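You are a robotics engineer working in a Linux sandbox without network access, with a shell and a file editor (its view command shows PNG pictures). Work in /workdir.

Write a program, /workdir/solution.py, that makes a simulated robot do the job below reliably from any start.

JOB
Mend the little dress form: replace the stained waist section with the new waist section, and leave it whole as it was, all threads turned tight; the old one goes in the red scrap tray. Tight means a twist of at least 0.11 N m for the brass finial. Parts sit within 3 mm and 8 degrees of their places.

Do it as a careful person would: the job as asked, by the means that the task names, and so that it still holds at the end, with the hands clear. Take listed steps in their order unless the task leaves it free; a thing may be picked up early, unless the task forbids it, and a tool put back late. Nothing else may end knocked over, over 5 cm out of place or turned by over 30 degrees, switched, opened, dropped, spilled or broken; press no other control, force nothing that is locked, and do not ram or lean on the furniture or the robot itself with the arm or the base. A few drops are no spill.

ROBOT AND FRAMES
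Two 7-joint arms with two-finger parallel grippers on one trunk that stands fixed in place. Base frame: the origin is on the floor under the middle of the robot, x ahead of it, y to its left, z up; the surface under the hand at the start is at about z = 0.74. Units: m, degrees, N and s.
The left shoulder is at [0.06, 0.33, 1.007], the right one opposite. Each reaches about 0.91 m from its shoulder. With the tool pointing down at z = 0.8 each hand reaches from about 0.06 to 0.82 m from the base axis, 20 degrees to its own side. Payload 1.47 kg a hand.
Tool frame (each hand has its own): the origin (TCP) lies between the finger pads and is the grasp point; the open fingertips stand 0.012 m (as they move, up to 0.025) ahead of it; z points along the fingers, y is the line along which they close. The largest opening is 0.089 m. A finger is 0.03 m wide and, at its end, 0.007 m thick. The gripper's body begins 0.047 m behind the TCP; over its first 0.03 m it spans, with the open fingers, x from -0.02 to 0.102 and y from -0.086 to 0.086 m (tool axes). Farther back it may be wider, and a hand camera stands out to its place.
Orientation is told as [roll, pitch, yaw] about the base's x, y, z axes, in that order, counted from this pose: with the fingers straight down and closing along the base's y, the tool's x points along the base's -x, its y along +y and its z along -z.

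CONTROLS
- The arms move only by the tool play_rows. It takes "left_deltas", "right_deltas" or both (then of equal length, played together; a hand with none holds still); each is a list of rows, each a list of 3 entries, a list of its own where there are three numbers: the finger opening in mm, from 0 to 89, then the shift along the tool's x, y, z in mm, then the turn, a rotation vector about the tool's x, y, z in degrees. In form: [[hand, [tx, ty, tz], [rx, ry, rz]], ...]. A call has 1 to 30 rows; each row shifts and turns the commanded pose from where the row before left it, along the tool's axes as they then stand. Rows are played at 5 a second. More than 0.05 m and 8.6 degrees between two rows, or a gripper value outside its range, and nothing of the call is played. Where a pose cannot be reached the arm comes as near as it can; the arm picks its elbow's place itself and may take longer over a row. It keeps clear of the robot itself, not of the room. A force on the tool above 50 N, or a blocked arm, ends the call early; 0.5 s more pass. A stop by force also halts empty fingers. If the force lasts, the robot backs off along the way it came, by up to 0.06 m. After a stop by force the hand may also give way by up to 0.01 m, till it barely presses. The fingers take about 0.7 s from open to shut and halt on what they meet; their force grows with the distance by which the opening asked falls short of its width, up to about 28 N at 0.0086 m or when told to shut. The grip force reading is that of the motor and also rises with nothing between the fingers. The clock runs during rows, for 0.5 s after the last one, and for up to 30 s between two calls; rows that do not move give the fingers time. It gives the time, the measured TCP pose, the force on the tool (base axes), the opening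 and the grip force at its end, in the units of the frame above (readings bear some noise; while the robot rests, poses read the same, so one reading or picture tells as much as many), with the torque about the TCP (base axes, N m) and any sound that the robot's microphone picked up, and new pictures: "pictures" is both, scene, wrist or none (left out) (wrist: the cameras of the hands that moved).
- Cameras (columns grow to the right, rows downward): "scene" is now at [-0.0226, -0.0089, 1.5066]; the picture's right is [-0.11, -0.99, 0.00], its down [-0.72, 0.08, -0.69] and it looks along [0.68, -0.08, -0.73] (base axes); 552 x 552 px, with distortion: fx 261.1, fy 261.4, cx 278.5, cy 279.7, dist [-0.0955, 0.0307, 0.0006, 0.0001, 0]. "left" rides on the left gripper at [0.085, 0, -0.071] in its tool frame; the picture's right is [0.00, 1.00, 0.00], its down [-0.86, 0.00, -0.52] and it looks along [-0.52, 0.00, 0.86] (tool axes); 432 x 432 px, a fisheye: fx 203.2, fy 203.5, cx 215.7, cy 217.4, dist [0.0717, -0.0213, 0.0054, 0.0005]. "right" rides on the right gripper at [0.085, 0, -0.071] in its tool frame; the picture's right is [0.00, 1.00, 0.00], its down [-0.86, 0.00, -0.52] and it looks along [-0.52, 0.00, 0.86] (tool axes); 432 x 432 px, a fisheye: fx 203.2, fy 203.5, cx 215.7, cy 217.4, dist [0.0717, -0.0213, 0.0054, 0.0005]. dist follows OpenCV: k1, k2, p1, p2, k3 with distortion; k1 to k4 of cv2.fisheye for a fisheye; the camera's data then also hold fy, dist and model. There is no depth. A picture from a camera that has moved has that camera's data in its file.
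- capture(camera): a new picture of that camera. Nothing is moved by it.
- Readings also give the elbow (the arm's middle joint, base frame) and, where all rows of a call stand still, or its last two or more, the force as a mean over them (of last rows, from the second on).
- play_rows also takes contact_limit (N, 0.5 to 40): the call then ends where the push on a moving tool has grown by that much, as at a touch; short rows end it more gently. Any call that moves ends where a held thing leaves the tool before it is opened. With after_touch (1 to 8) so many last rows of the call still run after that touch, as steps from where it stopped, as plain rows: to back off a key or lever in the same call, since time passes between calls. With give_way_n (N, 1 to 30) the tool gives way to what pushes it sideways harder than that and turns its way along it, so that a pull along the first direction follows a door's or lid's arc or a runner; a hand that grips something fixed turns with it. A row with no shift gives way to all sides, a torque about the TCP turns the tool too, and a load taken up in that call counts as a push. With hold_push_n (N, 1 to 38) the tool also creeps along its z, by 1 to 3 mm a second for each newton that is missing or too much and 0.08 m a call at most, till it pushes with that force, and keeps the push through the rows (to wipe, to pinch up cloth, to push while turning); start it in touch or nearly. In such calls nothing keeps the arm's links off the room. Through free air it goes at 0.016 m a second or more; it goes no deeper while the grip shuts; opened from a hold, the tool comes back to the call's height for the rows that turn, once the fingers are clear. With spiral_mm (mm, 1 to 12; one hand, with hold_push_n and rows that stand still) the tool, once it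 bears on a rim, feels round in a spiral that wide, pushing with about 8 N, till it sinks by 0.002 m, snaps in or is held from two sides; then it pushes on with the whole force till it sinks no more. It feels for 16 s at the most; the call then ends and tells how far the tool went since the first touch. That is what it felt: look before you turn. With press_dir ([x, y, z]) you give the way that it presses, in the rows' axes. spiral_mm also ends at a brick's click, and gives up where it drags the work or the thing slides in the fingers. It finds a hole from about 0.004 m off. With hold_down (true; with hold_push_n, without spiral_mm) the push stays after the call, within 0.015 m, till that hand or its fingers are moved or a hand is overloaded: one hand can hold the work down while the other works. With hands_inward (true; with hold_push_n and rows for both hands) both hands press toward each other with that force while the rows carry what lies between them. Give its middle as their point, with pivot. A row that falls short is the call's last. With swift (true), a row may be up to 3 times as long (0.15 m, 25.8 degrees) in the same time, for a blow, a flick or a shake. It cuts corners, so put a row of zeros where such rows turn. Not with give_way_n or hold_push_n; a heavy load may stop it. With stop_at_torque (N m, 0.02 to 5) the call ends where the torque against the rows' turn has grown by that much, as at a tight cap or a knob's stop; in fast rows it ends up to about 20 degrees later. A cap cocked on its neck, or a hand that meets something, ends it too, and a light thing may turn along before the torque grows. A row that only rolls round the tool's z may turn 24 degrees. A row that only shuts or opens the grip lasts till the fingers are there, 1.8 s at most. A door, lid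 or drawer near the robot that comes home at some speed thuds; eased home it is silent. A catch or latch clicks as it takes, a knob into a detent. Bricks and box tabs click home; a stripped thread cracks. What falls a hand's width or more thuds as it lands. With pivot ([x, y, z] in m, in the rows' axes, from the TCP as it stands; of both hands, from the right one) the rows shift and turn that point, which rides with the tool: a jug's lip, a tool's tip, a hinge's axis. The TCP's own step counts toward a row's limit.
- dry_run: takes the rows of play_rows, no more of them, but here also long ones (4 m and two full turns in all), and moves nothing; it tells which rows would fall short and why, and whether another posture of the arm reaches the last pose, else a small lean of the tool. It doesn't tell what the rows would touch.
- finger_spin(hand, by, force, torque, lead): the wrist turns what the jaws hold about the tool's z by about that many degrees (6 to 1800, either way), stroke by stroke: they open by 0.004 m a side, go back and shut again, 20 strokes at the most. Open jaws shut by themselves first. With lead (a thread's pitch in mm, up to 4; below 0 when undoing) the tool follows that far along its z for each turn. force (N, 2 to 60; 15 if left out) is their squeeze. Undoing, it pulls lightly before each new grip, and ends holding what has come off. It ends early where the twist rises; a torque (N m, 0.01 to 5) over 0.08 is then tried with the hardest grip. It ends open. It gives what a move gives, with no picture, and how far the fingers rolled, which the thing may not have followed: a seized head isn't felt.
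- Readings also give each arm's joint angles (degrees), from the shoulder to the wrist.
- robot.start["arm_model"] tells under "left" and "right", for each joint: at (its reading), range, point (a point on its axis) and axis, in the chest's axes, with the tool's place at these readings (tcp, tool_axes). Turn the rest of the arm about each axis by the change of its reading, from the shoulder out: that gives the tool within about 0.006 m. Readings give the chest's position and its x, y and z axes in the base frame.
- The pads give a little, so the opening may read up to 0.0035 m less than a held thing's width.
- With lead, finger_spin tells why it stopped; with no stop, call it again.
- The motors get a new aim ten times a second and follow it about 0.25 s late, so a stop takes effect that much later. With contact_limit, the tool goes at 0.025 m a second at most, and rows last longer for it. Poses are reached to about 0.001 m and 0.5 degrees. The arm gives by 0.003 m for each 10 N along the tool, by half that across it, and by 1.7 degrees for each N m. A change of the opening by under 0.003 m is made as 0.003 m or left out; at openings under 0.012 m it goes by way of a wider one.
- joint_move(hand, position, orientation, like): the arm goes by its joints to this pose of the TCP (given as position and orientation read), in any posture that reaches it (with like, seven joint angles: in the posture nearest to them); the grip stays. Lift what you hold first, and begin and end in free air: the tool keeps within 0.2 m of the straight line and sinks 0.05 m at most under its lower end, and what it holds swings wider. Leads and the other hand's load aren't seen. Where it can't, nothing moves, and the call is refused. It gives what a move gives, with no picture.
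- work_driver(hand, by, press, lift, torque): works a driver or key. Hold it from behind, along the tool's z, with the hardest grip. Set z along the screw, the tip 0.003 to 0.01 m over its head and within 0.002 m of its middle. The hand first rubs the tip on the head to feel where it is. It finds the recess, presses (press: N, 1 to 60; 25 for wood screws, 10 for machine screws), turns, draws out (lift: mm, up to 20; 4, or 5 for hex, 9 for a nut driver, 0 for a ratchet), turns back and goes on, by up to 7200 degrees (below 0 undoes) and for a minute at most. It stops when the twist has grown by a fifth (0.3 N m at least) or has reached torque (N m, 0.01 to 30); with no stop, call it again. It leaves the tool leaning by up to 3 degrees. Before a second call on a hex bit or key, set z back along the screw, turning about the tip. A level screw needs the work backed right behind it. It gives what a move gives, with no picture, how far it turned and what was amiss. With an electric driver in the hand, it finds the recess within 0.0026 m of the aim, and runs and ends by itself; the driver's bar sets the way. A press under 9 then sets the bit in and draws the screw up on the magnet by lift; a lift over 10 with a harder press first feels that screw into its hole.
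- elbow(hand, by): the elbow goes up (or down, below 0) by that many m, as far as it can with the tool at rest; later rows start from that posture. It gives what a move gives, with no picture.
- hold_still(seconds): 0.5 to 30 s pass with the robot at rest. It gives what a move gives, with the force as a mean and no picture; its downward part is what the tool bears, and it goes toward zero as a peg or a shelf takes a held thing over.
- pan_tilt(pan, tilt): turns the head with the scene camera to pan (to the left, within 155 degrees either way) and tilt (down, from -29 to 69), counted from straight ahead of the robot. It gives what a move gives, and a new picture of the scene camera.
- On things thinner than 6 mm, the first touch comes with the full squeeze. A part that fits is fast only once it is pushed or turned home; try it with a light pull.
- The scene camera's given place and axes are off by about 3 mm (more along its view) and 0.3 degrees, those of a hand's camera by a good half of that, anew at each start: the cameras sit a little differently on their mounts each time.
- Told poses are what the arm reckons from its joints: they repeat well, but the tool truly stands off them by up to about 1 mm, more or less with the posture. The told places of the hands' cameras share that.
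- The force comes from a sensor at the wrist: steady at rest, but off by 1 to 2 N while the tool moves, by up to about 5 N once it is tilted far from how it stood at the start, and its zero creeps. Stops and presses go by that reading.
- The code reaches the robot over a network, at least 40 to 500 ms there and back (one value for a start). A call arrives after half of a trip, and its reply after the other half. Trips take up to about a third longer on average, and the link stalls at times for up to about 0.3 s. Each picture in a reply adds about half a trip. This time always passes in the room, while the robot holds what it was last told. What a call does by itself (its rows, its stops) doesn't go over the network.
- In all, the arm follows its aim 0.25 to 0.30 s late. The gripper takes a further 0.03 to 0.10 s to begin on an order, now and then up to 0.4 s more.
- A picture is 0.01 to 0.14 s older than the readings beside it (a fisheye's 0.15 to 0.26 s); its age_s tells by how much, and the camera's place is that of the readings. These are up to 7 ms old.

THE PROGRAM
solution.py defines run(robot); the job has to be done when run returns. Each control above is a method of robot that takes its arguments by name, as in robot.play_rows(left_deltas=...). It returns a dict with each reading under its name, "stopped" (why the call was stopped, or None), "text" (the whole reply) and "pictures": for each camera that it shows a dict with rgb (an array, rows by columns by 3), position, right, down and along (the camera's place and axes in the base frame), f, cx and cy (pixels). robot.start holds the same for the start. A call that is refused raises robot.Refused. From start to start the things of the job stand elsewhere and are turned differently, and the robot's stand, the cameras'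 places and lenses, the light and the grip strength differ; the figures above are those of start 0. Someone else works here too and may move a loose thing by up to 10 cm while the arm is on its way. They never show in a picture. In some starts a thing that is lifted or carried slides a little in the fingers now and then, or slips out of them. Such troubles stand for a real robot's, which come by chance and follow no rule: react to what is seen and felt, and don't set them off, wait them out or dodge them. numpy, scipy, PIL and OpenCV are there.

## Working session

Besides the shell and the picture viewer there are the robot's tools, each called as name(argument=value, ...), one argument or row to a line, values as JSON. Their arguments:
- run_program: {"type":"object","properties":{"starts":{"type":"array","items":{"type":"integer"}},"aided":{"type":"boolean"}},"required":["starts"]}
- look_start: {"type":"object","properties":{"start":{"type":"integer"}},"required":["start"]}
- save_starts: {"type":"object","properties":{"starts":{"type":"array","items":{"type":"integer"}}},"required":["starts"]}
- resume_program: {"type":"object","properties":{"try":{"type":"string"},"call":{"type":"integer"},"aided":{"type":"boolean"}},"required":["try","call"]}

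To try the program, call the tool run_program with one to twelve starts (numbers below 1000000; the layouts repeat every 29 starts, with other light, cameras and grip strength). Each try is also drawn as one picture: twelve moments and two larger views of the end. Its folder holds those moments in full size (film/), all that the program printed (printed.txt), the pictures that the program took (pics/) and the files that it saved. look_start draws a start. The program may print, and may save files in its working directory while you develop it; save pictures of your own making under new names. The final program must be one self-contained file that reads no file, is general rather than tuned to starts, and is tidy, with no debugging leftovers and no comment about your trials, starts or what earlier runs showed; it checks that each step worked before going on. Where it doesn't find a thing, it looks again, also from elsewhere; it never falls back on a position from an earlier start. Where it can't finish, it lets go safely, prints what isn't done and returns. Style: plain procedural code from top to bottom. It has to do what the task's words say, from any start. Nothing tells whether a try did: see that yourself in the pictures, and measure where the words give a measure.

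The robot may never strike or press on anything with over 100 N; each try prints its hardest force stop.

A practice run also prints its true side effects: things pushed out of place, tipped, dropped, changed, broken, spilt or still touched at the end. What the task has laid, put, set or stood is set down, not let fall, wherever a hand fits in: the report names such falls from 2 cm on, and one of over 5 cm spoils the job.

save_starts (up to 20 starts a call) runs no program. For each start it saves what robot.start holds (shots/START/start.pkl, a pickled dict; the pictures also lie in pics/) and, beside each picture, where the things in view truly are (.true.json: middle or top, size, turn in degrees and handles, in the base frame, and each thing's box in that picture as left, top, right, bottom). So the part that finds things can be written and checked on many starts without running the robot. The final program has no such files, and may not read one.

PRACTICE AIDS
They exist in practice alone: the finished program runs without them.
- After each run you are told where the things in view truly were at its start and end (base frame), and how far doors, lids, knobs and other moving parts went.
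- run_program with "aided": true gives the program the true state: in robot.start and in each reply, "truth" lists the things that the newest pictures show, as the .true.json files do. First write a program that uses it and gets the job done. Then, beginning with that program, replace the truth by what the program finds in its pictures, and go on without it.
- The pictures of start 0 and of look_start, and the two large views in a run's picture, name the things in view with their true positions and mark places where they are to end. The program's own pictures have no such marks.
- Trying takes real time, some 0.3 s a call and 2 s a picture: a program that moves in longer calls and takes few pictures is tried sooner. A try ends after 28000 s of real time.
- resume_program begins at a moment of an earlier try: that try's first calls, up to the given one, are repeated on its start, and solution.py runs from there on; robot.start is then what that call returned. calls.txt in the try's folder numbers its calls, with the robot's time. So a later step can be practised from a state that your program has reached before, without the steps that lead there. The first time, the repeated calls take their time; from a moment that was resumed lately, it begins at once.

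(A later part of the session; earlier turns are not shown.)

run_program(
  starts=[0,1,2,3],
  aided=true,
)

```text
start 0: the program ran to its end; ended at 552 s after 293 calls; force stops 0; side effects: form finial is still touched; picture: runs/011_start0/film.png
truly, at the start (base frame, m): dress form foot middle [0.585, 0.008, 0.86], turned -95.0 degrees; seat section middle [0.588, 0.008, 0.806], turned -95.0 degrees; hip section middle [0.588, 0.008, 0.828], turned -95.0 degrees; new waist section middle [0.553, 0.171, 0.755], turned -96.0 degrees; rib section middle [0.583, 0.008, 0.872], turned -95.0 degrees; bust section middle [0.581, 0.008, 0.894], turned -95.0 degrees; chest section middle [0.582, 0.008, 0.916], turned -95.0 degrees; shoulder section middle [0.586, 0.008, 0.938], turned -95.0 degrees; neck block middle [0.586, 0.008, 0.959], turned -95.0 degrees; brass finial middle [0.585, 0.008, 0.986], turned -95.0 degrees; stained waist section middle [0.586, 0.008, 0.85], turned -95.0 degrees; red scrap tray top [0.483, -0.154, 0.744], turned -91.0 degrees; red scrap tray middle [0.483, -0.154, 0.752], turned -91.0 degrees; green spares tray middle [0.553, 0.171, 0.746], turned -96.0 degrees
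truly, at the end (base frame, m): dress form foot middle [0.582, 0.007, 0.861], turned -91.0 degrees; seat section middle [0.585, 0.008, 0.806], turned -91.0 degrees; hip section middle [0.584, 0.008, 0.828], turned -91.0 degrees; new waist section middle [0.583, 0.007, 0.85], turned -91.0 degrees; rib section middle [0.58, 0.007, 0.872], turned -91.0 degrees; bust section middle [0.578, 0.007, 0.894], turned -91.0 degrees; chest section middle [0.579, 0.007, 0.916], turned -91.0 degrees; shoulder section middle [0.583, 0.007, 0.938], turned -91.0 degrees; neck block middle [0.582, 0.007, 0.959], turned -86.0 degrees; brass finial middle [0.582, 0.007, 0.988], turned -169.0 degrees; stained waist section middle [0.483, -0.154, 0.755], turned -110.0 degrees; red scrap tray top [0.483, -0.154, 0.744], turned -91.0 degrees; green spares tray middle [0.553, 0.171, 0.746], turned -96.0 degrees; red scrap tray middle [0.483, -0.154, 0.752], turned -91.0 degrees; leaflet middle [0.93, -0.23, 0.873], turned -90.0 degrees
0.06,rate=24 if tot<1300 else 10)
                 ~~~~^^^^^^^^^^^^^^^^^^^^^^^^^^^^^^^^^^^^^^^^^^^^^^^^^^^^^^^^^^^^^^^^^
  File "solution.py", line 73, in roll
    r=note(robot.play_rows(**{h+'_deltas':[[float(GAP[h]),[0,0,dz/n],[0,0,deg/n]]]*n},**kw),'roll:'+h)
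           ~~~~~~~~~~~~~~~^^^^^^^^^^^^^^^^^^^^^^^^^^^^^^^^^^^^^^^^^^^^^^^^^^^^^^^^^^^^^^^^^
           ~~~~~~~~~~~~^^
Refused: the rows must be a list of 1 to 30 entries

wall 857

start 1: the program ran to its end; ended at 396 s after 197 calls; force stops 0; side effects: none; picture: runs/011_start1/film.png
truly, at the start (base frame, m): dress form foot middle [0.559, 0.029, 0.86], turned -111.0 degrees; seat section middle [0.562, 0.028, 0.806], turned -111.0 degrees; hip section middle [0.562, 0.028, 0.828], turned -111.0 degrees; new waist section middle [0.575, 0.193, 0.755], turned -89.0 degrees; rib section middle [0.557, 0.03, 0.872], turned -111.0 degrees; bust section middle [0.555, 0.031, 0.894], turned -111.0 degrees; chest section middle [0.556, 0.03, 0.916], turned -111.0 degrees; shoulder section middle [0.56, 0.029, 0.938], turned -111.0 degrees; neck block middle [0.559, 0.029, 0.959], turned -111.0 degrees; brass finial middle [0.559, 0.029, 0.986], turned -111.0 degrees; stained waist section middle [0.56, 0.029, 0.85], turned -111.0 degrees; red scrap tray top [0.482, -0.175, 0.744], turned -105.0 degrees; red scrap tray middle [0.482, -0.175, 0.752], turned -105.0 degrees
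truly, at the end (base frame, m): dress form foot middle [0.559, 0.029, 0.86], turned -111.0 degrees; seat section middle [0.562, 0.028, 0.806], turned -111.0 degrees; hip section middle [0.562, 0.028, 0.828], turned -111.0 degrees; new waist section middle [0.56, 0.029, 0.85], turned -111.0 degrees; rib section middle [0.557, 0.03, 0.872], turned -111.0 degrees; bust section middle [0.555, 0.031, 0.894], turned -109.0 degrees; chest section middle [0.321, 0.22, 0.751], turned -92.0 degrees; shoulder section middle [0.321, 0.331, 0.751], turned -92.0 degrees; neck block middle [0.322, 0.421, 0.75], turned -112.0 degrees; brass finial middle [0.321, 0.499, 0.757], turned 3.0 degrees; stained waist section middle [0.481, -0.174, 0.755], turned -110.0 degrees; red scrap tray top [0.482, -0.175, 0.744], turned -105.0 degrees; pressing cloth middle [0.519, 0.441, 0.756], its own corners [[0.473, 0.546, 0.741], [0.46, 0.4, 0.74], [0.577, 0.387, 0.741], [0.589, 0.536, 0.741]], 30% lying open; red scrap tray middle [0.482, -0.175, 0.752], turned -105.0 degrees
lost insert bust 388.7
wall 577

start 2: the program ran to its end; ended at 457 s after 219 calls; force stops 0; side effects: none; picture: runs/011_start2/film.png
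truly, at the start (base frame, m): dress form foot middle [0.471, -0.019, 0.86], turned -79.0 degrees; seat section middle [0.473, -0.019, 0.806], turned -79.0 degrees; hip section middle [0.473, -0.019, 0.828], turned -79.0 degrees; new waist section middle [0.562, 0.165, 0.755], turned -91.0 degrees; rib section middle [0.468, -0.02, 0.872], turned -79.0 degrees; bust section middle [0.466, -0.02, 0.894], turned -79.0 degrees; chest section middle [0.467, -0.02, 0.916], turned -79.0 degrees; shoulder section middle [0.471, -0.019, 0.938], turned -79.0 degrees; neck block middle [0.471, -0.019, 0.959], turned -79.0 degrees; brass finial middle [0.471, -0.019, 0.986], turned -79.0 degrees; stained waist section middle [0.471, -0.019, 0.85], turned -79.0 degrees; red scrap tray top [0.523, -0.198, 0.744], turned -104.0 degrees; red scrap tray middle [0.523, -0.198, 0.752], turned -104.0 degrees; green spares tray middle [0.562, 0.165, 0.746], turned -91.0 degrees
truly, at the end (base frame, m): dress form foot middle [0.471, -0.019, 0.86], turned -79.0 degrees; seat section middle [0.473, -0.018, 0.806], turned -79.0 degrees; hip section middle [0.473, -0.018, 0.828], turned -79.0 degrees; new waist section middle [0.471, -0.019, 0.85], turned -79.0 degrees; rib section middle [0.468, -0.02, 0.872], turned -79.0 degrees; bust section middle [0.467, -0.02, 0.894], turned -79.0 degrees; chest section middle [0.468, -0.02, 0.916], turned -79.0 degrees; shoulder section middle [0.471, -0.019, 0.938], turned -79.0 degrees; neck block middle [0.295, -0.294, 0.75], turned -92.0 degrees; brass finial middle [0.32, -0.43, 0.757], turned 15.0 degrees; stained waist section middle [0.524, -0.198, 0.755], turned -40.0 degrees; red scrap tray top [0.523, -0.198, 0.744], turned -104.0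 degrees; pressing cloth middle [0.519, 0.391, 0.756], its own corners [[0.473, 0.496, 0.741], [0.46, 0.35, 0.74], [0.577, 0.337, 0.741], [0.589, 0.486, 0.741]], 30% lying open; red scrap tray middle [0.523, -0.198, 0.752], turned -104.0 degrees
lost neck 451.4
wall 656

start 3: the program ran to its end; ended at 403 s after 203 calls; force stops 0; side effects: none; picture: runs/011_start3/film.png
truly, at the start (base frame, m): dress form foot middle [0.5, 0.088, 0.86], turned -73.0 degrees; seat section middle [0.502, 0.089, 0.806], turned -73.0 degrees; hip section middle [0.502, 0.089, 0.828], turned -73.0 degrees; new waist section middle [0.623, 0.264, 0.755], turned -86.0 degrees; rib section middle [0.497, 0.087, 0.872], turned -73.0 degrees; bust section middle [0.495, 0.087, 0.894], turned -73.0 degrees; chest section middle [0.497, 0.087, 0.916], turned -73.0 degrees; shoulder section middle [0.501, 0.088, 0.938], turned -73.0 degrees; neck block middle [0.5, 0.088, 0.959], turned -73.0 degrees; brass finial middle [0.5, 0.088, 0.986], turned -73.0 degrees; stained waist section middle [0.5, 0.088, 0.85], turned -73.0 degrees; red scrap tray top [0.524, -0.093, 0.744], turned -106.0 degrees
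truly, at the end (base frame, m): dress form foot middle [0.5, 0.088, 0.86], turned -73.0 degrees; seat section middle [0.502, 0.089, 0.806], turned -73.0 degrees; hip section middle [0.502, 0.089, 0.828], turned -73.0 degrees; new waist section middle [0.5, 0.089, 0.85], turned -73.0 degrees; rib section middle [0.497, 0.087, 0.872], turned -73.0 degrees; bust section middle [0.495, 0.087, 0.894], turned -73.0 degrees; chest section middle [0.349, -0.15, 0.751], turned -92.0 degrees; shoulder section middle [0.35, -0.261, 0.751], turned -92.0 degrees; neck block middle [0.35, 0.419, 0.75], turned -74.0 degrees; brass finial middle [0.351, 0.5, 0.757], turned 128.0 degrees; stained waist section middle [0.524, -0.093, 0.755], turned -40.0 degrees; red scrap tray top [0.524, -0.093, 0.744], turned -106.0 degrees; pressing cloth middle [0.57, 0.491, 0.756], its own corners [[0.523, 0.596, 0.741], [0.51, 0.45, 0.74], [0.628, 0.437, 0.741], [0.639, 0.586, 0.741]], 30% lying open
lost insert bust 396.1
wall 593
```

```bash
cd /workdir && for s in 0 1 2 3; do echo == $s; grep -E "MOVED|SHORT|sound|left the" runs/011_start$s/log.txt | cut -c1-200; done; grep -E "peck|seat|INHAND.*(above|lifted)| on " runs/011_start1/log.txt | sed 's/ o\[[^]]*\]//; s/ q\[.*//' | cut -c1-170; grep -E "touch|screw|truth|above" runs/011_start0/log.txt | tail -16 | sed 's/ q\[.*//' | cut -c1-170
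```

```text
== 0
98.0   SHORT 0.0054680892457969485 (array([0.323, 0.5  , 0.9  ]), -160, 0) l p[0.3281, 0.501, 0.9017] o[0.0, 0.4, 19.6] F[0.0, 0.0, -0.4] M[0.01, 0.01, 0.0] g27.5/28 q[38, -56, -62, 148, -49, 75, -152
113.1   MOVED neck block [0.582, 0.008, 0.959] -91.0 0 -> [0.58, 0.009, 0.959] -87.0 0
114.8   SHORT 0.0030265491900843193 (array([0.582 , 0.008 , 1.0115]), -160, 0) l p[0.5816, 0.0104, 1.0133] o[-0.2, -0.1, 20.3] F[0.3, -0.3, 0.3] M[0.04, 0.04, 0.0] g28.4/28 q[64, 37, -50, 70, 28, 85, 
150.8   SHORT 0.00317739082365165 (array([ 0.5811, -0.042 ,  1.    ]), 89.0, 60.0) r p[0.58, -0.041, 1.0028] o[0.7, 59.7, -90.3] F[0.0, -0.6, 0.6] M[-0.06, -0.01, -0.01] g80.3/0 q[49, 20, -44, 107, 79
207.8   MOVED folded blue t-shirt [0.705, -0.369, 0.771] -89.0 0 -> [0.715, -0.365, 0.75] -91.0 0
209.2   MOVED folded blue t-shirt [0.715, -0.365, 0.75] -91.0 0 -> [0.705, -0.369, 0.771] -89.0 0
209.2   MOVED folded blue t-shirt [0.705, -0.369, 0.771] -89.0 0 -> [0.715, -0.365, 0.75] -91.0 0
215.2   MOVED folded blue t-shirt [0.715, -0.365, 0.75] -91.0 0 -> [0.705, -0.369, 0.771] -89.0 0
215.2   MOVED folded blue t-shirt [0.705, -0.369, 0.771] -89.0 0 -> [0.715, -0.365, 0.75] -91.0 0
216.7   MOVED folded blue t-shirt [0.715, -0.365, 0.75] -91.0 0 -> [0.705, -0.369, 0.771] -89.0 0
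216.7   MOVED folded blue t-shirt [0.705, -0.369, 0.771] -89.0 0 -> [0.715, -0.365, 0.75] -91.0 0
218.9   MOVED folded blue t-shirt [0.715, -0.365, 0.75] -91.0 0 -> [0.705, -0.369, 0.771] -89.0 0
218.9   MOVED folded blue t-shirt [0.705, -0.369, 0.771] -89.0 0 -> [0.715, -0.365, 0.75] -91.0 0
220.0   MOVED folded blue t-shirt [0.715, -0.365, 0.75] -91.0 0 -> [0.705, -0.369, 0.771] -89.0 0
220.0   MOVED folded blue t-shirt [0.705, -0.369, 0.771] -89.0 0 -> [0.715, -0.365, 0.75] -91.0 0
221.3   MOVED folded blue t-shirt [0.715, -0.365, 0.75] -91.0 0 -> [0.705, -0.369, 0.771] -89.0 0
221.3   MOVED folded blue t-shirt [0.705, -0.369, 0.771] -89.0 0 -> [0.715, -0.365, 0.75] -91.0 0
247.2   SHORT 0.00345832329315808 (array([ 0.323 , -0.11  ,  0.7785]), 85, 0) l p[0.3204, -0.1114, 0.7803] o[0.2, -0.2, -95.5] F[0.0, 0.2, 0.3] M[-0.01, -0.01, -0.01] g46.4/28 q[68, 24, -8, 119, 6, 37
271.3   MOVED folded blue t-shirt [0.715, -0.365, 0.75] -91.0 0 -> [0.705, -0.369, 0.771] -89.0 0
309.0   MOVED folded blue t-shirt [0.705, -0.369, 0.771] -89.0 0 -> [0.715, -0.365, 0.75] -91.0 0
310.3   MOVED folded blue t-shirt [0.715, -0.365, 0.75] -91.0 0 -> [0.705, -0.369, 0.771] -89.0 0
310.3   MOVED folded blue t-shirt [0.705, -0.369, 0.771] -89.0 0 -> [0.715, -0.365, 0.75] -91.0 0
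312.2   MOVED folded blue t-shirt [0.715, -0.365, 0.75] -91.0 0 -> [0.705, -0.369, 0.771] -89.0 0
447.8   SHORT 0.003106444913401843 (array([0.324 , 0.421 , 0.7675]), -160, 0) l p[0.3216, 0.422, 0.7692] o[0.2, 0.3, 20.0] F[0.4, 0.1, 0.6] M[-0.01, 0.05, -0.01] g54.8/0 q[51, -40, -84, 162, -65, 46, 
== 1
231.0   MOVED folded blue t-shirt [0.705, -0.369, 0.771] -89.0 0 -> [0.715, -0.365, 0.75] -91.0 0
232.7   MOVED folded blue t-shirt [0.715, -0.365, 0.75] -91.0 0 -> [0.705, -0.369, 0.771] -89.0 0
232.7   MOVED folded blue t-shirt [0.705, -0.369, 0.771] -89.0 0 -> [0.715, -0.365, 0.75] -91.0 0
235.0   MOVED folded blue t-shirt [0.715, -0.365, 0.75] -91.0 0 -> [0.705, -0.369, 0.771] -89.0 0
235.0   MOVED folded blue t-shirt [0.705, -0.369, 0.771] -89.0 0 -> [0.715, -0.365, 0.75] -91.0 0
236.4   MOVED folded blue t-shirt [0.715, -0.365, 0.75] -91.0 0 -> [0.705, -0.369, 0.771] -89.0 0
236.4   MOVED folded blue t-shirt [0.705, -0.369, 0.771] -89.0 0 -> [0.715, -0.365, 0.75] -91.0 0
237.8   MOVED folded blue t-shirt [0.715, -0.365, 0.75] -91.0 0 -> [0.705, -0.369, 0.771] -89.0 0
237.8   MOVED folded blue t-shirt [0.705, -0.369, 0.771] -89.0 0 -> [0.715, -0.365, 0.75] -91.0 0
261.8   SHORT 0.0038196858509567883 (array([ 0.322, -0.11 ,  0.84 ]), 85, 0) l p[0.3193, -0.1099, 0.8373] o[0.1, 0.3, -95.2] F[-0.1, 0.5, 0.7] M[-0.07, -0.01, 0.01] g46.9/25 q[86, 20, -28, 117, 12, 46
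287.7   MOVED folded blue t-shirt [0.715, -0.365, 0.75] -91.0 0 -> [0.705, -0.369, 0.771] -89.0 0
395.4   MOVED bust section [0.555, 0.03, 0.977] -111.0 1 -> [0.555, 0.031, 0.894] -109.0 0
== 2
103.3   MOVED folded blue t-shirt [0.705, -0.419, 0.771] -89.0 0 -> [0.715, -0.415, 0.75] -91.0 0
105.2   MOVED folded blue t-shirt [0.715, -0.415, 0.75] -91.0 0 -> [0.705, -0.419, 0.771] -89.0 0
105.2   MOVED folded blue t-shirt [0.705, -0.419, 0.771] -89.0 0 -> [0.715, -0.415, 0.75] -91.0 0
107.6   MOVED folded blue t-shirt [0.715, -0.415, 0.75] -91.0 0 -> [0.705, -0.419, 0.771] -89.0 0
107.6   MOVED folded blue t-shirt [0.705, -0.419, 0.771] -89.0 0 -> [0.715, -0.415, 0.75] -91.0 0
109.2   MOVED folded blue t-shirt [0.715, -0.415, 0.75] -91.0 0 -> [0.705, -0.419, 0.771] -89.0 0
109.2   MOVED folded blue t-shirt [0.705, -0.419, 0.771] -89.0 0 -> [0.715, -0.415, 0.75] -91.0 0
110.8   MOVED folded blue t-shirt [0.715, -0.415, 0.75] -91.0 0 -> [0.705, -0.419, 0.771] -89.0 0
110.8   MOVED folded blue t-shirt [0.705, -0.419, 0.771] -89.0 0 -> [0.715, -0.415, 0.75] -91.0 0
123.8   MOVED folded blue t-shirt [0.715, -0.415, 0.75] -91.0 0 -> [0.705, -0.419, 0.771] -89.0 0
123.8   MOVED folded blue t-shirt [0.705, -0.419, 0.771] -89.0 0 -> [0.715, -0.415, 0.75] -91.0 0
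125.7   MOVED folded blue t-shirt [0.715, -0.415, 0.75] -91.0 0 -> [0.705, -0.419, 0.771] -89.0 0
125.7   MOVED folded blue t-shirt [0.705, -0.419, 0.771] -89.0 0 -> [0.715, -0.415, 0.75] -91.0 0
128.0   MOVED folded blue t-shirt [0.715, -0.415, 0.75] -91.0 0 -> [0.705, -0.419, 0.771] -89.0 0
128.0   MOVED folded blue t-shirt [0.705, -0.419, 0.771] -89.0 0 -> [0.715, -0.415, 0.75] -91.0 0
129.3   MOVED folded blue t-shirt [0.715, -0.415, 0.75] -91.0 0 -> [0.705, -0.419, 0.771] -89.0 0
129.3   MOVED folded blue t-shirt [0.705, -0.419, 0.771] -89.0 0 -> [0.715, -0.415, 0.75] -91.0 0
131.0   MOVED folded blue t-shirt [0.715, -0.415, 0.75] -91.0 0 -> [0.705, -0.419, 0.771] -89.0 0
131.0   MOVED folded blue t-shirt [0.705, -0.419, 0.771] -89.0 0 -> [0.715, -0.415, 0.75] -91.0 0
147.3   MOVED folded blue t-shirt [0.715, -0.415, 0.75] -91.0 0 -> [0.705, -0.419, 0.771] -89.0 0
147.3   MOVED folded blue t-shirt [0.705, -0.419, 0.771] -89.0 0 -> [0.715, -0.415, 0.75] -91.0 0
148.9   MOVED folded blue t-shirt [0.715, -0.415, 0.75] -91.0 0 -> [0.705, -0.419, 0.771] -89.0 0
148.9   MOVED folded blue t-shirt [0.705, -0.419, 0.771] -89.0 0 -> [0.715, -0.415, 0.75] -91.0 0
151.2   MOVED folded blue t-shirt [0.715, -0.415, 0.75] -91.0 0 -> [0.705, -0.419, 0.771] -89.0 0
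151.2   MOVED folded blue t-shirt [0.705, -0.419, 0.771] -89.0 0 -> [0.715, -0.415, 0.75] -91.0 0
152.5   MOVED folded blue t-shirt [0.715, -0.415, 0.75] -91.0 0 -> [0.705, -0.419, 0.771] -89.0 0
152.5   MOVED folded blue t-shirt [0.705, -0.419, 0.771] -89.0 0 -> [0.715, -0.415, 0.75] -91.0 0
154.0   MOVED folded blue t-shirt [0.715, -0.415, 0.75] -91.0 0 -> [0.705, -0.419, 0.771] -89.0 0
154.0   MOVED folded blue t-shirt [0.705, -0.419, 0.771] -89.0 0 -> [0.715, -0.415, 0.75] -91.0 0
227.5   MOVED folded blue t-shirt [0.715, -0.415, 0.75] -91.0 0 -> [0.705, -0.419, 0.771] -89.0 0
227.5   MOVED folded blue t-shirt [0.705, -0.419, 0.771] -89.0 0 -> [0.715, -0.415, 0.75] -91.0 0
229.2   MOVED folded blue t-shirt [0.715, -0.415, 0.75] -91.0 0 -> [0.705, -0.419, 0.771] -89.0 0
229.2   MOVED folded blue t-shirt [0.705, -0.419, 0.771] -89.0 0 -> [0.715, -0.415, 0.75] -91.0 0
231.6   MOVED folded blue t-shirt [0.715, -0.415, 0.75] -91.0 0 -> [0.705, -0.419, 0.771] -89.0 0
233.1   MOVED folded blue t-shirt [0.705, -0.419, 0.771] -89.0 0 -> [0.715, -0.415, 0.75] -91.0 0
233.1   MOVED folded blue t-shirt [0.715, -0.415, 0.75] -91.0 0 -> [0.705, -0.419, 0.771] -89.0 0
234.5   MOVED folded blue t-shirt [0.705, -0.419, 0.771] -89.0 0 -> [0.715, -0.415, 0.75] -91.0 0
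247.0   SHORT 0.003088689042296069 (array([0.512, 0.195, 1.   ]), -150, 0) l p[0.5125, 0.193, 1.0023] o[0.4, 0.0, 30.1] F[-0.3, -0.3, 0.2] M[0.04, -0.06, -0.03] g74.4/0 q[140, 1, -123, 111, 0, 69, -13
413.7   MOVED folded blue t-shirt [0.715, -0.415, 0.75] -91.0 0 -> [0.705, -0.419, 0.771] -89.0 0
413.7   MOVED folded blue t-shirt [0.705, -0.419, 0.771] -89.0 0 -> [0.715, -0.415, 0.75] -91.0 0
415.1   MOVED folded blue t-shirt [0.715, -0.415, 0.75] -91.0 0 -> [0.705, -0.419, 0.771] -89.0 0
415.1   MOVED folded blue t-shirt [0.705, -0.419, 0.771] -89.0 0 -> [0.715, -0.415, 0.75] -91.0 0
416.6   MOVED folded blue t-shirt [0.715, -0.415, 0.75] -91.0 0 -> [0.705, -0.419, 0.771] -89.0 0
416.6   MOVED folded blue t-shirt [0.705, -0.419, 0.771] -89.0 0 -> [0.715, -0.415, 0.75] -91.0 0
417.9   MOVED folded blue t-shirt [0.715, -0.415, 0.75] -91.0 0 -> [0.705, -0.419, 0.771] -89.0 0
417.9   MOVED folded blue t-shirt [0.705, -0.419, 0.771] -89.0 0 -> [0.715, -0.415, 0.75] -91.0 0
442.3   MOVED neck block [0.322, -0.351, 0.75] -78.0 0 -> [0.309, -0.307, 0.75] -85.0 0
442.3   MOVED folded blue t-shirt [0.715, -0.415, 0.75] -91.0 0 -> [0.705, -0.419, 0.771] -89.0 0
442.3   MOVED folded blue t-shirt [0.705, -0.419, 0.771] -89.0 0 -> [0.715, -0.415, 0.75] -91.0 0
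444.1   MOVED neck block [0.309, -0.307, 0.75] -85.0 0 -> [0.299, -0.29, 0.75] -89.0 0
444.1   MOVED folded blue t-shirt [0.715, -0.415, 0.75] -91.0 0 -> [0.705, -0.419, 0.771] -89.0 0
444.1   MOVED folded blue t-shirt [0.705, -0.419, 0.771] -89.0 0 -> [0.715, -0.415, 0.75] -91.0 0
444.1   SHORT 0.0039862262855989445 (array([ 0.309 , -0.307 ,  0.7675]), 160, 0) r p[0.311, -0.3053, 0.7705] o[0.7, -0.2, -20.0] F[1.2, 2.2, 5.5] M[0.07, -0.03, -0.05] g57.6/2 q[36, -18, -40, 172, -28
450.1   MOVED neck block [0.299, -0.29, 0.75] -89.0 0 -> [0.296, -0.293, 0.75] -92.0 0
450.1   MOVED folded blue t-shirt [0.715, -0.415, 0.75] -91.0 0 -> [0.705, -0.419, 0.771] -89.0 0
450.1   MOVED folded blue t-shirt [0.705, -0.419, 0.771] -89.0 0 -> [0.715, -0.415, 0.75] -91.0 0
451.4   MOVED folded blue t-shirt [0.715, -0.415, 0.75] -91.0 0 -> [0.705, -0.419, 0.771] -89.0 0
451.4   MOVED folded blue t-shirt [0.705, -0.419, 0.771] -89.0 0 -> [0.715, -0.415, 0.75] -91.0 0
451.4   SHORT 0.0035128336140500863 (array([ 0.311 , -0.3053,  0.7905]), np.float64(160.00244357756858), np.float64(-0.2000298550534757)) r p[0.3091, -0.3065, 0.7878] o[-0.5, -0.2, -19.9] F[0.1, 0.1, 
453.5   MOVED folded blue t-shirt [0.715, -0.415, 0.75] -91.0 0 -> [0.705, -0.419, 0.771] -89.0 0
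453.5   MOVED folded blue t-shirt [0.705, -0.419, 0.771] -89.0 0 -> [0.715, -0.415, 0.75] -91.0 0
== 3
145.7   MOVED folded blue t-shirt [0.755, -0.32, 0.771] -89.0 0 -> [0.765, -0.316, 0.75] -91.0 0
147.4   MOVED folded blue t-shirt [0.765, -0.316, 0.75] -91.0 0 -> [0.755, -0.32, 0.771] -89.0 0
147.4   MOVED folded blue t-shirt [0.755, -0.32, 0.771] -89.0 0 -> [0.765, -0.316, 0.75] -91.0 0
149.7   MOVED folded blue t-shirt [0.765, -0.316, 0.75] -91.0 0 -> [0.755, -0.32, 0.771] -89.0 0
149.7   MOVED folded blue t-shirt [0.755, -0.32, 0.771] -89.0 0 -> [0.765, -0.316, 0.75] -91.0 0
151.2   MOVED folded blue t-shirt [0.765, -0.316, 0.75] -91.0 0 -> [0.755, -0.32, 0.771] -89.0 0
151.2   MOVED folded blue t-shirt [0.755, -0.32, 0.771] -89.0 0 -> [0.765, -0.316, 0.75] -91.0 0
152.7   MOVED folded blue t-shirt [0.765, -0.316, 0.75] -91.0 0 -> [0.755, -0.32, 0.771] -89.0 0
152.7   MOVED folded blue t-shirt [0.755, -0.32, 0.771] -89.0 0 -> [0.765, -0.316, 0.75] -91.0 0
168.2   MOVED folded blue t-shirt [0.765, -0.316, 0.75] -91.0 0 -> [0.755, -0.32, 0.771] -89.0 0
168.2   MOVED folded blue t-shirt [0.755, -0.32, 0.771] -89.0 0 -> [0.765, -0.316, 0.75] -91.0 0
170.5   MOVED folded blue t-shirt [0.765, -0.316, 0.75] -91.0 0 -> [0.755, -0.32, 0.771] -89.0 0
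170.5   MOVED folded blue t-shirt [0.755, -0.32, 0.771] -89.0 0 -> [0.765, -0.316, 0.75] -91.0 0
171.9   MOVED folded blue t-shirt [0.765, -0.316, 0.75] -91.0 0 -> [0.755, -0.32, 0.771] -89.0 0
171.9   MOVED folded blue t-shirt [0.755, -0.32, 0.771] -89.0 0 -> [0.765, -0.316, 0.75] -91.0 0
173.4   MOVED folded blue t-shirt [0.765, -0.316, 0.75] -91.0 0 -> [0.755, -0.32, 0.771] -89.0 0
226.8   MOVED folded blue t-shirt [0.755, -0.32, 0.771] -89.0 0 -> [0.765, -0.316, 0.75] -91.0 0
228.4   MOVED folded blue t-shirt [0.765, -0.316, 0.75] -91.0 0 -> [0.755, -0.32, 0.771] -89.0 0
228.4   MOVED folded blue t-shirt [0.755, -0.32, 0.771] -89.0 0 -> [0.765, -0.316, 0.75] -91.0 0
230.8   MOVED folded blue t-shirt [0.765, -0.316, 0.75] -91.0 0 -> [0.755, -0.32, 0.771] -89.0 0
230.8   MOVED folded blue t-shirt [0.755, -0.32, 0.771] -89.0 0 -> [0.765, -0.316, 0.75] -91.0 0
232.0   MOVED folded blue t-shirt [0.765, -0.316, 0.75] -91.0 0 -> [0.755, -0.32, 0.771] -89.0 0
232.0   MOVED folded blue t-shirt [0.755, -0.32, 0.771] -89.0 0 -> [0.765, -0.316, 0.75] -91.0 0
233.4   MOVED folded blue t-shirt [0.765, -0.316, 0.75] -91.0 0 -> [0.755, -0.32, 0.771] -89.0 0
233.4   MOVED folded blue t-shirt [0.755, -0.32, 0.771] -89.0 0 -> [0.765, -0.316, 0.75] -91.0 0
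402.2   MOVED bust section [0.496, 0.087, 0.974] -73.0 1 -> [0.495, 0.087, 0.894] -73.0 0
67.9   TEXT stopped in row 2 (left hand): the force on the tool changed by as much as was asked; the commanded pose now lies on the row's line, as far along as the tool g
82.7   TEXT stopped in row 2 (left hand): the force on the tool changed by as much as was asked; the commanded pose now lies on the row's line, as far along as the tool g
97.6   INHAND finial lifted [ 0.   0.1 -9.5] yaw 163 tilt 0 gap 0.028 fresh True
110.0   TEXT stopped in row 6 (left hand): the force on the tool changed by as much as was asked; the commanded pose now lies on the row's line, as far along as the tool 
122.3   INHAND neck lifted [ -0.2   0.1 -16.9] yaw 48 tilt 0 gap 0.0283 fresh True
130.4   TEXT stopped in row 7 (left hand): the force on the tool changed by as much as was asked; the commanded pose now lies on the row's line, as far along as the tool 
145.4   INHAND shoulder lifted [ 10.7   0.  -15.8] yaw -180 tilt 0 gap 0.0455 fresh True
154.2   TEXT stopped in row 7 (right hand): the force on the tool changed by as much as was asked; the commanded pose now lies on the row's line, as far along as the tool
169.2   INHAND chest lifted [ 10.1   0.4 -13.9] yaw -180 tilt 0 gap 0.0556 fresh True
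176.3   TEXT stopped in row 7 (right hand): the force on the tool changed by as much as was asked; the commanded pose now lies on the row's line, as far along as the tool
188.7   INHAND bust lifted [ 10.3  -0.3 -16. ] yaw -180 tilt 0 gap 0.0584 fresh True
195.5   TEXT stopped in row 7 (right hand): the force on the tool changed by as much as was asked; the commanded pose now lies on the row's line, as far along as the tool
207.7   INHAND rib lifted [ 11.3  -0.4 -14.8] yaw -180 tilt 0 gap 0.0522 fresh True
214.6   TEXT stopped in row 7 (right hand): the force on the tool changed by as much as was asked; the commanded pose now lies on the row's line, as far along as the tool
227.5   INHAND stained waist lifted [ 11.4  -0.4 -15.3] yaw -180 tilt 1 gap 0.0473 fresh True
235.0   TEXT stopped in row 7 (right hand): the force on the tool changed by as much as was asked; the commanded pose now lies on the row's line, as far along as the tool
257.5   INHAND new waist lifted [ -0.1  -0.7 -14.1] yaw -180 tilt 0 gap 0.0469 fresh True
265.4   TEXT stopped in row 7 (left hand): the force on the tool changed by as much as was asked; the commanded pose now lies on the row's line, as far along as the tool 
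284.3   INHAND new waist lifted [ 10.4  -0.3 -16.3] yaw -180 tilt 0 gap 0.0469 fresh True
289.2   INHAND new waist above [ 11.   -0.  -16.7] yaw -179 tilt 0 gap 0.0469 fresh True
292.9   TEXT stopped in row 8 (right hand): the force on the tool changed by as much as was asked; the commanded pose now lies on the row's line, as far along as the tool
292.9   peck new waist (0, 0) False r p[0.5557, 0.0198, 0.9922] F[-0.7, -0.8, 0.7] M[-0.09, 0.02, 0.02] g46.9/25
295.0   TEXT stopped in row 2 (right hand): the force on the tool changed by as much as was asked; the commanded pose now lies on the row's line, as far along as the tool
295.0   peck new waist (0.8, 0) False r p[0.5565, 0.0205, 0.9933] F[0.1, -0.3, 0.3] M[-0.04, 0.02, 0.04] g46.9/25
297.4   peck new waist (-0.8, 0) True r p[0.5559, 0.0187, 0.989] F[0.1, 0.1, 0.5] M[-0.07, 0.01, 0.01] g46.9/24
302.7   TEXT stopped in row 23 (right hand): the force on the tool changed by as much as was asked; the commanded pose now lies on the row's line, as far along as the too
302.7   seat new waist 23.2 r p[0.5554, 0.019, 0.8887] F[0.1, 0.2, 0.4] M[-0.03, 0.01, 0.01] g46.9/25
304.8   TEXT stopped in row 6 (right hand): the force on the tool changed by as much as was asked; the commanded pose now lies on the row's line, as far along as the tool
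304.8   seat new waist 0.7 r p[0.5559, 0.0186, 0.8662] F[-0.7, 0.5, 1.3] M[-0.06, 0.03, 0.04] g46.9/26
308.1 on new waist [0.56, 0.029, 0.85] -111.0 0 [0.559, 0.029, 0.86] -111.0
316.6   INHAND rib lifted [ 11.3   0.5 -15.6] yaw -180 tilt 0 gap 0.0522 fresh True
321.6   INHAND rib above [ 11.   -0.  -16.2] yaw -179 tilt 0 gap 0.0522 fresh True
324.3   TEXT stopped in row 4 (right hand): the force on the tool changed by as much as was asked; the commanded pose now lies on the row's line, as far along as the tool
324.3   peck rib (0, 0) False r p[0.5542, 0.0208, 1.0057] F[0.0, 0.0, 0.1] M[-0.04, 0.0, 0.02] g52.2/25
327.5   TEXT stopped in row 7 (right hand): the force on the tool changed by as much as was asked; the commanded pose now lies on the row's line, as far along as the tool
327.5   peck rib (0.8, 0) False r p[0.5534, 0.0201, 0.9918] F[-0.1, -0.4, 0.3] M[-0.08, 0.02, 0.03] g52.2/25
329.9   TEXT stopped in row 2 (right hand): the force on the tool changed by as much as was asked; the commanded pose now lies on the row's line, as far along as the tool
329.9   peck rib (-0.8, 0) False r p[0.5535, 0.0206, 0.9923] F[0.1, -0.1, 0.1] M[-0.03, 0.04, 0.07] g52.2/25
332.0   TEXT stopped in row 2 (right hand): the force on the tool changed by as much as was asked; the commanded pose now lies on the row's line, as far along as the tool
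332.0   peck rib (1.6, 0) False r p[0.5539, 0.0217, 0.9937] F[0.1, -0.1, 0.0] M[-0.03, 0.02, 0.04] g52.2/25
334.4   peck rib (-1.6, 0) True r p[0.5528, 0.0195, 0.9889] F[-0.1, 0.3, 0.4] M[-0.04, 0.03, 0.05] g52.2/25
339.6   TEXT stopped in row 21 (right hand): the force on the tool changed by as much as was asked; the commanded pose now lies on the row's line, as far along as the too
339.6   seat rib 0.4 r p[0.5528, 0.0196, 0.8879] F[-0.9, 1.0, 1.2] M[0.01, 0.06, 0.08] g52.2/24
342.7 on rib [0.557, 0.03, 0.872] -111.0 0 [0.559, 0.029, 0.86] -111.0
352.0   INHAND bust lifted [ 10.8   0.3 -15.5] yaw -180 tilt 0 gap 0.0584 fresh True
357.3   INHAND bust above [ 10.8  -0.6 -15.1] yaw -180 tilt 0 gap 0.0584 fresh True
361.0   TEXT stopped in row 8 (right hand): the force on the tool changed by as much as was asked; the commanded pose now lies on the row's line, as far along as the tool
361.0   peck bust (0, 0) False r p[0.5516, 0.0207, 0.9893] F[-0.2, 0.3, 0.0] M[-0.03, 0.03, 0.06] g58.4/25
363.2   TEXT stopped in row 1 (right hand): the force on the tool changed by as much as was asked; the commanded pose now lies on the row's line, as far along as the tool
363.2   peck bust (0.8, 0) False r p[0.5522, 0.0212, 0.9904] F[-1.5, -0.9, -1.1] M[-0.07, 0.08, 0.09] g58.4/25
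365.5   TEXT stopped in row 2 (right hand): the force on the tool changed by as much as was asked; the commanded pose now lies on the row's line, as far along as the tool
365.5   peck bust (-0.8, 0) False r p[0.5516, 0.0207, 0.9909] F[-0.2, -0.2, -0.2] M[-0.06, 0.04, 0.06] g58.4/25
367.6   TEXT stopped in row 2 (right hand): the force on the tool changed by as much as was asked; the commanded pose now lies on the row's line, as far along as the tool
367.6   peck bust (1.6, 0) False r p[0.5518, 0.0218, 0.9923] F[0.1, -0.6, 0.3] M[-0.08, 0.03, 0.03] g58.4/24
370.0   TEXT stopped in row 2 (right hand): the force on the tool changed by as much as was asked; the commanded pose now lies on the row's line, as far along as the tool
370.0   peck bust (-1.6, 0) False r p[0.5511, 0.0209, 0.991] F[-0.1, -0.6, -0.3] M[-0.06, 0.04, 0.06] g58.4/25
372.4   TEXT stopped in row 2 (right hand): the force on the tool changed by as much as was asked; the commanded pose now lies on the row's line, as far along as the tool
372.4   peck bust (0, 0.8) False r p[0.5511, 0.0211, 0.991] F[0.0, -0.5, -0.2] M[-0.06, 0.03, 0.04] g58.4/25
374.6   TEXT stopped in row 2 (right hand): the force on the tool changed by as much as was asked; the commanded pose now lies on the row's line, as far along as the tool
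374.6   peck bust (0, -0.8) False r p[0.5519, 0.0214, 0.9923] F[-0.8, 0.3, -0.2] M[-0.06, 0.05, 0.07] g58.4/25
377.0   TEXT stopped in row 2 (right hand): the force on the tool changed by as much as was asked; the commanded pose now lies on the row's line, as far along as the tool
377.0   peck bust (0.8, 0.8) False r p[0.5516, 0.0207, 0.9911] F[-1.0, -1.4, -1.0] M[-0.1, 0.06, 0.06] g58.4/25
379.4   TEXT stopped in row 2 (right hand): the force on the tool changed by as much as was asked; the commanded pose now lies on the row's line, as far along as the tool
379.4   peck bust (-0.8, -0.8) False r p[0.5515, 0.0209, 0.9907] F[0.1, -0.1, 0.0] M[-0.06, 0.04, 0.05] g58.4/25
381.7   TEXT stopped in row 2 (right hand): the force on the tool changed by as much as was asked; the commanded pose now lies on the row's line, as far along as the tool
381.7   peck bust (0.8, -0.8) False r p[0.5527, 0.0223, 0.9932] F[-2.1, 1.0, 0.5] M[-0.01, 0.09, 0.11] g58.4/25
384.0   TEXT stopped in row 3 (right hand): the force on the tool changed by as much as was asked; the commanded pose now lies on the row's line, as far along as the tool
384.0   peck bust (-0.8, 0.8) False r p[0.5518, 0.0196, 0.9944] F[-0.4, -0.1, 0.0] M[-0.02, 0.06, 0.09] g58.4/24
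386.3   TEXT stopped in row 3 (right hand): the force on the tool changed by as much as was asked; the commanded pose now lies on the row's line, as far along as the tool
386.3   peck bust (2.4, 0) False r p[0.5519, 0.0233, 0.9934] F[0.0, -0.2, 0.3] M[-0.1, 0.02, 0.02] g58.4/24
388.7   TEXT stopped in row 3 (right hand): the force on the tool changed by as much as was asked; the commanded pose now lies on the row's line, as far along as the tool
388.7   peck bust (-2.4, 0) False r p[0.5509, 0.02, 0.9921] F[0.7, 0.9, 0.4] M[-0.04, 0.03, 0.08] g58.4/24
391.9   INHAND chest above [ 11.    1.1 -15.1] yaw -179 tilt 0 gap 0.0552 fresh True
425.8   INHAND shoulder above [ 10.6   0.4 -14.9] yaw -180 tilt 0 gap 0.0455 fresh True
455.2   INHAND neck above [ -1.7   0.9 -19.6] yaw 73 tilt 0 gap 0.0279 fresh True
489.4   INHAND finial above [ -1.3   0.3 -10.8] yaw 174 tilt 0 gap 0.0275 fresh True
493.9   INHAND finial above2 [ -1.2   0.4 -10.5] yaw 174 tilt 0 gap 0.0275 fresh True
495.6 touch l p[0.5815, 0.0067, 1.0083] o[0.0, 0.0, -31.4] F[0.3, 0.2, 1.3] M[0.01, 0.02, -0.01] g27.5/28
500.9 screw 317 l p[0.5814, 0.0074, 1.0048] o[-0.1, 0.1, 11.5] F[-0.3, 1.1, 0.9] M[0.12, 0.03, -0.01] g27.5/28
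502.0    truth [0.582, 0.008, 0.992] 5.0 0 [0.582, 0.008, 0.86] -91.0
511.3 screw 630 l p[0.5826, 0.0078, 1.0041] o[0.0, -0.2, 8.9] F[1.8, 1.5, 2.3] M[0.1, -0.06, 0.0] g27.3/28
512.5    truth [0.582, 0.008, 0.991] 52.0 0 [0.582, 0.008, 0.86] -91.0
522.2 screw 944 l p[0.582, 0.0075, 1.003] o[0.1, -0.3, 8.5] F[1.5, 2.0, 2.4] M[0.02, -0.05, 0.01] g27.9/28
523.3    truth [0.582, 0.008, 0.99] 98.0 0 [0.582, 0.008, 0.86] -91.0
534.4 screw 1258 l p[0.5821, 0.0074, 1.0] o[0.2, -0.3, 8.5] F[0.4, 3.3, 3.1] M[0.01, -0.01, -0.01] g27.5/28
535.5    truth [0.582, 0.008, 0.989] 145.0 0 [0.582, 0.008, 0.86] -91.0
545.2 screw 1570 l p[0.5822, 0.0074, 0.9976] o[0.1, -0.3, 8.9] F[2.5, 1.4, 3.6] M[0.07, 0.01, 0.0] g27.5/28
546.4    truth [0.582, 0.008, 0.988] -169.0 0 [0.582, 0.008, 0.86] -91.0
```

```bash
cd /workdir && grep -E "neck" runs/011_start2/log.txt | sed 's/ o\[[^]]*\]//; s/ q\[.*//' | cut -c1-170; for s in 0 2 3; do echo == $s; grep -E "peck|seat" runs/011_start$s/log.txt | awk '{print $1,$2,$3,$4,$5,$6,$7,$8,$9,$10,$11}' | cut -c1-90; done; ls runs/011_start0 ; du -sh runs/011_start0
```

```text
120.2   INHAND neck lifted [ -0.7  -0.5 -18.3] yaw 122 tilt 0 gap 0.0288 fresh True
125.7   INHAND neck low [ -0.3   0.1 -18.2] yaw 121 tilt 0 gap 0.0288 fresh True
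128.0 down neck r p[0.3212, -0.3504, 0.7682] F[-0.3, 0.1, -0.1] M[-0.03, -0.04, -0.01] g28.8/28
131.0 parked neck [0.322, -0.351, 0.75] -78.0 0
442.3   MOVED neck block [0.322, -0.351, 0.75] -78.0 0 -> [0.309, -0.307, 0.75] -85.0 0
444.1   MOVED neck block [0.309, -0.307, 0.75] -85.0 0 -> [0.299, -0.29, 0.75] -89.0 0
450.1   MOVED neck block [0.299, -0.29, 0.75] -89.0 0 -> [0.296, -0.293, 0.75] -92.0 0
450.1 grip neck r p[0.3099, -0.3063, 0.7681] F[0.4, 0.2, 3.7] M[-0.05, 0.07, -0.02] g26.0/21
451.4   INHAND neck lifted [ 17.5  -7.  -37.8] yaw 108 tilt 0 gap 0.0104 fresh True
== 0
276.2 peck new waist (0, 0) False r p[0.582, -0.003, 0.9907]
278.4 peck new waist (0.8, 0) False r p[0.5821, -0.0014, 0.9925]
280.6 peck new waist (-0.8, 0) False r p[0.5827, -0.0026, 0.9917]
282.7 peck new waist (1.6, 0) False r p[0.5832, -0.0006, 0.9934]
284.9 peck new waist (-1.6, 0) False r p[0.5829, -0.003, 0.9943]
287.4 peck new waist (0, 0.8) False r p[0.5825, -0.0021, 0.9916]
289.6 peck new waist (0, -0.8) False r p[0.5828, -0.0022, 0.9921]
291.7 peck new waist (0.8, 0.8) False r p[0.5829, -0.0006, 0.9931]
293.8 peck new waist (-0.8, -0.8) False r p[0.5833, -0.0027, 0.994]
296.0 peck new waist (0.8, -0.8) False r p[0.5828, -0.0017, 0.9937]
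298.4 peck new waist (-0.8, 0.8) False r p[0.5826, -0.0029, 0.9909]
300.5 peck new waist (2.4, 0) False r p[0.5829, -0.0001, 0.9933]
302.7 peck new waist (-2.4, 0) True r p[0.5825, -0.0038, 0.9888]
309.0 seat new waist -0.4 r p[0.5822, -0.0033, 0.8651] o[-0.7, 60.0,
329.3 peck rib (0, 0) False r p[0.5793, -0.0025, 0.9913] o[0.4,
331.5 peck rib (0.8, 0) False r p[0.5794, -0.0015, 0.9904] o[0.4,
333.7 peck rib (-0.8, 0) False r p[0.58, -0.0029, 0.9917] o[-0.8,
335.9 peck rib (1.6, 0) False r p[0.5796, -0.0012, 0.9908] o[0.1,
338.0 peck rib (-1.6, 0) False r p[0.5799, -0.0029, 0.9927] o[0.0,
340.0 peck rib (0, 0.8) True r p[0.5796, -0.0022, 0.9884] o[0.0,
345.1 seat rib -0.5 r p[0.5796, -0.0015, 0.887] o[0.0, 60.1, -90.6]
365.7 peck bust (0, 0) False r p[0.5777, -0.0016, 0.9909] o[0.3,
367.9 peck bust (0.8, 0) False r p[0.5777, -0.0015, 0.9913] o[0.4,
370.0 peck bust (-0.8, 0) True r p[0.5776, -0.002, 0.9887] o[-0.7,
374.4 seat bust -0.3 r p[0.5777, -0.0025, 0.9092] o[-0.4, 59.9, -91.4]
395.5 peck chest (0, 0) False r p[0.5791, -0.003, 0.991] o[0.1,
397.6 peck chest (0.8, 0) False r p[0.5791, -0.0014, 0.9929] o[0.1,
399.8 peck chest (-0.8, 0) False r p[0.5786, -0.0021, 0.992] o[0.1,
401.8 peck chest (1.6, 0) False r p[0.5784, -0.0004, 0.9939] o[0.1,
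404.1 peck chest (-1.6, 0) True r p[0.5784, -0.0036, 0.9885] o[0.2,
407.4 seat chest -0.5 r p[0.5788, -0.0032, 0.931] o[0.2, 60.5, -91.1]
429.3 peck shoulder (0, 0) False r p[0.5831, -0.0018, 0.9917] o[-0.6,
431.4 peck shoulder (0.8, 0) False r p[0.5827, -0.0008, 0.9929] o[0.4,
433.5 peck shoulder (-0.8, 0) True r p[0.5827, -0.0028, 0.9878] o[-0.6,
436.1 seat shoulder -0.4 r p[0.5831, -0.0027, 0.9531] o[-0.6, 59.9, -91.5]
459.4 peck neck (0, 0) False l p[0.5821, 0.0071, 0.9949] o[0.2,
461.5 peck neck (0.8, 0) False l p[0.5811, 0.0076, 0.9946] o[0.2,
463.6 peck neck (-0.8, 0) False l p[0.5829, 0.0085, 0.9966] o[-0.4,
466.0 peck neck (1.6, 0) True l p[0.5806, 0.0075, 0.989] o[0.2,
467.8 seat neck 1.8 l p[0.5808, 0.0077, 0.9783] o[0.2, 0.0, 20.4]
468.9 seat neck 1.8 l p[0.5808, 0.0076, 0.9783] o[0.2, 0.0, 20.2]
470.1 seat neck 1.8 l p[0.5807, 0.0076, 0.9783] o[0.2, 0.0, 20.2]
471.3 seat neck 1.8 l p[0.5808, 0.0076, 0.9783] o[0.2, -0.1, 20.2]
472.4 seat neck 1.8 l p[0.5808, 0.0075, 0.9783] o[0.2, 0.0, 20.2]
== 2
289.4 peck new waist (0, 0) False l p[0.47, -0.009, 0.9941]
292.4 peck new waist (0.8, 0) False l p[0.4695, -0.0097, 0.9892]
294.6 peck new waist (-0.8, 0) True l p[0.47, -0.0089, 0.9889]
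296.4 seat new waist 107.3 l p[0.4704, -0.0086, 0.9728] o[0.2, 60.0,
297.9 seat new waist 103.9 l p[0.4698, -0.0088, 0.9694] o[-0.4, 60.1,
299.6 seat new waist 92.8 l p[0.4701, -0.0083, 0.9583] o[-0.4, 60.1,
301.2 seat new waist 85.3 l p[0.47, -0.0087, 0.9508] o[0.0, 60.2,
302.8 seat new waist 80.0 l p[0.47, -0.0089, 0.9455] o[0.1, 60.1,
322.9 peck rib (0, 0) False l p[0.4672, -0.0086, 1.0058] o[0.4,
325.4 peck rib (0.8, 0) False l p[0.4673, -0.0102, 1.0054] o[-0.5,
327.9 peck rib (-0.8, 0) False l p[0.4672, -0.0092, 1.0057] o[-0.5,
330.5 peck rib (1.6, 0) False l p[0.4678, -0.0115, 1.0055] o[0.4,
333.9 peck rib (-1.6, 0) True l p[0.4665, -0.0079, 0.9883] o[0.5,
338.7 seat rib 11.7 l p[0.4662, -0.0074, 0.8992] o[0.4, 60.1, 101.1]
340.5 seat rib -0.1 l p[0.4666, -0.0077, 0.8874] o[0.4, 60.1, 101.1]
361.5 peck bust (0, 0) False l p[0.4653, -0.0107, 0.9941] o[-0.7,
364.1 peck bust (0.8, 0) True l p[0.4649, -0.0108, 0.9888] o[0.4,
368.7 seat bust -0.6 l p[0.4649, -0.0106, 0.9089] o[0.4, 59.9, 101.5]
390.4 peck chest (0, 0) False l p[0.4662, -0.0097, 0.9916] o[-0.2,
392.9 peck chest (0.8, 0) False l p[0.4665, -0.0094, 0.9912] o[-0.2,
395.3 peck chest (-0.8, 0) False l p[0.4663, -0.0091, 0.9911] o[0.1,
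397.9 peck chest (1.6, 0) False l p[0.4662, -0.011, 0.993] o[-0.1,
400.5 peck chest (-1.6, 0) True l p[0.4656, -0.0086, 0.9889] o[0.1,
404.1 seat chest -0.5 l p[0.4663, -0.0086, 0.931] o[0.0, 60.4, 101.0]
427.9 peck shoulder (0, 0) True l p[0.4698, -0.0089, 0.9886] o[0.0,
430.7 seat shoulder -0.9 l p[0.4694, -0.0098, 0.9526] o[0.0, 59.9, 101.2]
== 3
287.6 peck new waist (0, 0) False l p[0.4972, 0.0982, 0.9916]
289.9 peck new waist (0.8, 0) False l p[0.4981, 0.0973, 0.993]
292.2 peck new waist (-0.8, 0) False l p[0.498, 0.0988, 0.9942]
294.6 peck new waist (1.6, 0) False l p[0.4986, 0.0962, 0.994]
297.1 peck new waist (-1.6, 0) True l p[0.4976, 0.0992, 0.9887]
303.5 seat new waist 0.0 l p[0.4974, 0.0992, 0.8655] o[0.4, 60.2,
324.6 peck rib (0, 0) False l p[0.4947, 0.0971, 0.9913] o[-0.4,
327.1 peck rib (0.8, 0) False l p[0.4954, 0.0956, 0.9925] o[0.2,
329.9 peck rib (-0.8, 0) False l p[0.4948, 0.0977, 0.9879] o[0.2,
332.3 peck rib (1.6, 0) False l p[0.496, 0.0964, 0.9896] o[0.3,
334.6 peck rib (-1.6, 0) False l p[0.4947, 0.0977, 0.9916] o[-0.6,
337.0 peck rib (0, 0.8) False l p[0.4955, 0.0969, 0.9919] o[0.4,
339.3 peck rib (0, -0.8) True l p[0.4948, 0.0971, 0.9888] o[-0.3,
344.7 seat rib 0.0 l p[0.4946, 0.0967, 0.8875] o[-0.5, 60.0, 106.7]
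365.4 peck bust (0, 0) False l p[0.494, 0.0964, 1.0056] o[0.1,
368.7 peck bust (0.8, 0) False l p[0.4939, 0.0957, 0.9946] o[0.1,
371.4 peck bust (-0.8, 0) False l p[0.493, 0.0974, 0.9919] o[0.1,
373.8 peck bust (1.6, 0) False l p[0.4937, 0.0956, 0.9936] o[0.2,
376.3 peck bust (-1.6, 0) False l p[0.4924, 0.0974, 0.9915] o[0.1,
378.7 peck bust (0, 0.8) False l p[0.4935, 0.0961, 0.9936] o[0.2,
381.3 peck bust (0, -0.8) False l p[0.4928, 0.0971, 0.9922] o[0.1,
383.8 peck bust (0.8, 0.8) False l p[0.4938, 0.0952, 0.994] o[-1.0,
386.3 peck bust (-0.8, -0.8) False l p[0.4929, 0.0973, 0.9914] o[0.4,
388.6 peck bust (0.8, -0.8) False l p[0.4926, 0.0958, 0.9932] o[0.1,
391.0 peck bust (-0.8, 0.8) False l p[0.4937, 0.0966, 0.9942] o[0.5,
393.4 peck bust (2.4, 0) False l p[0.4943, 0.0945, 0.9948] o[-0.7,
396.1 peck bust (-2.4, 0) False l p[0.4924, 0.0982, 0.9902] o[-0.1,
calls.txt
film
film.png
log.pkl
log.txt
pics
printed.txt
solution.py
80M	runs/011_start0
```

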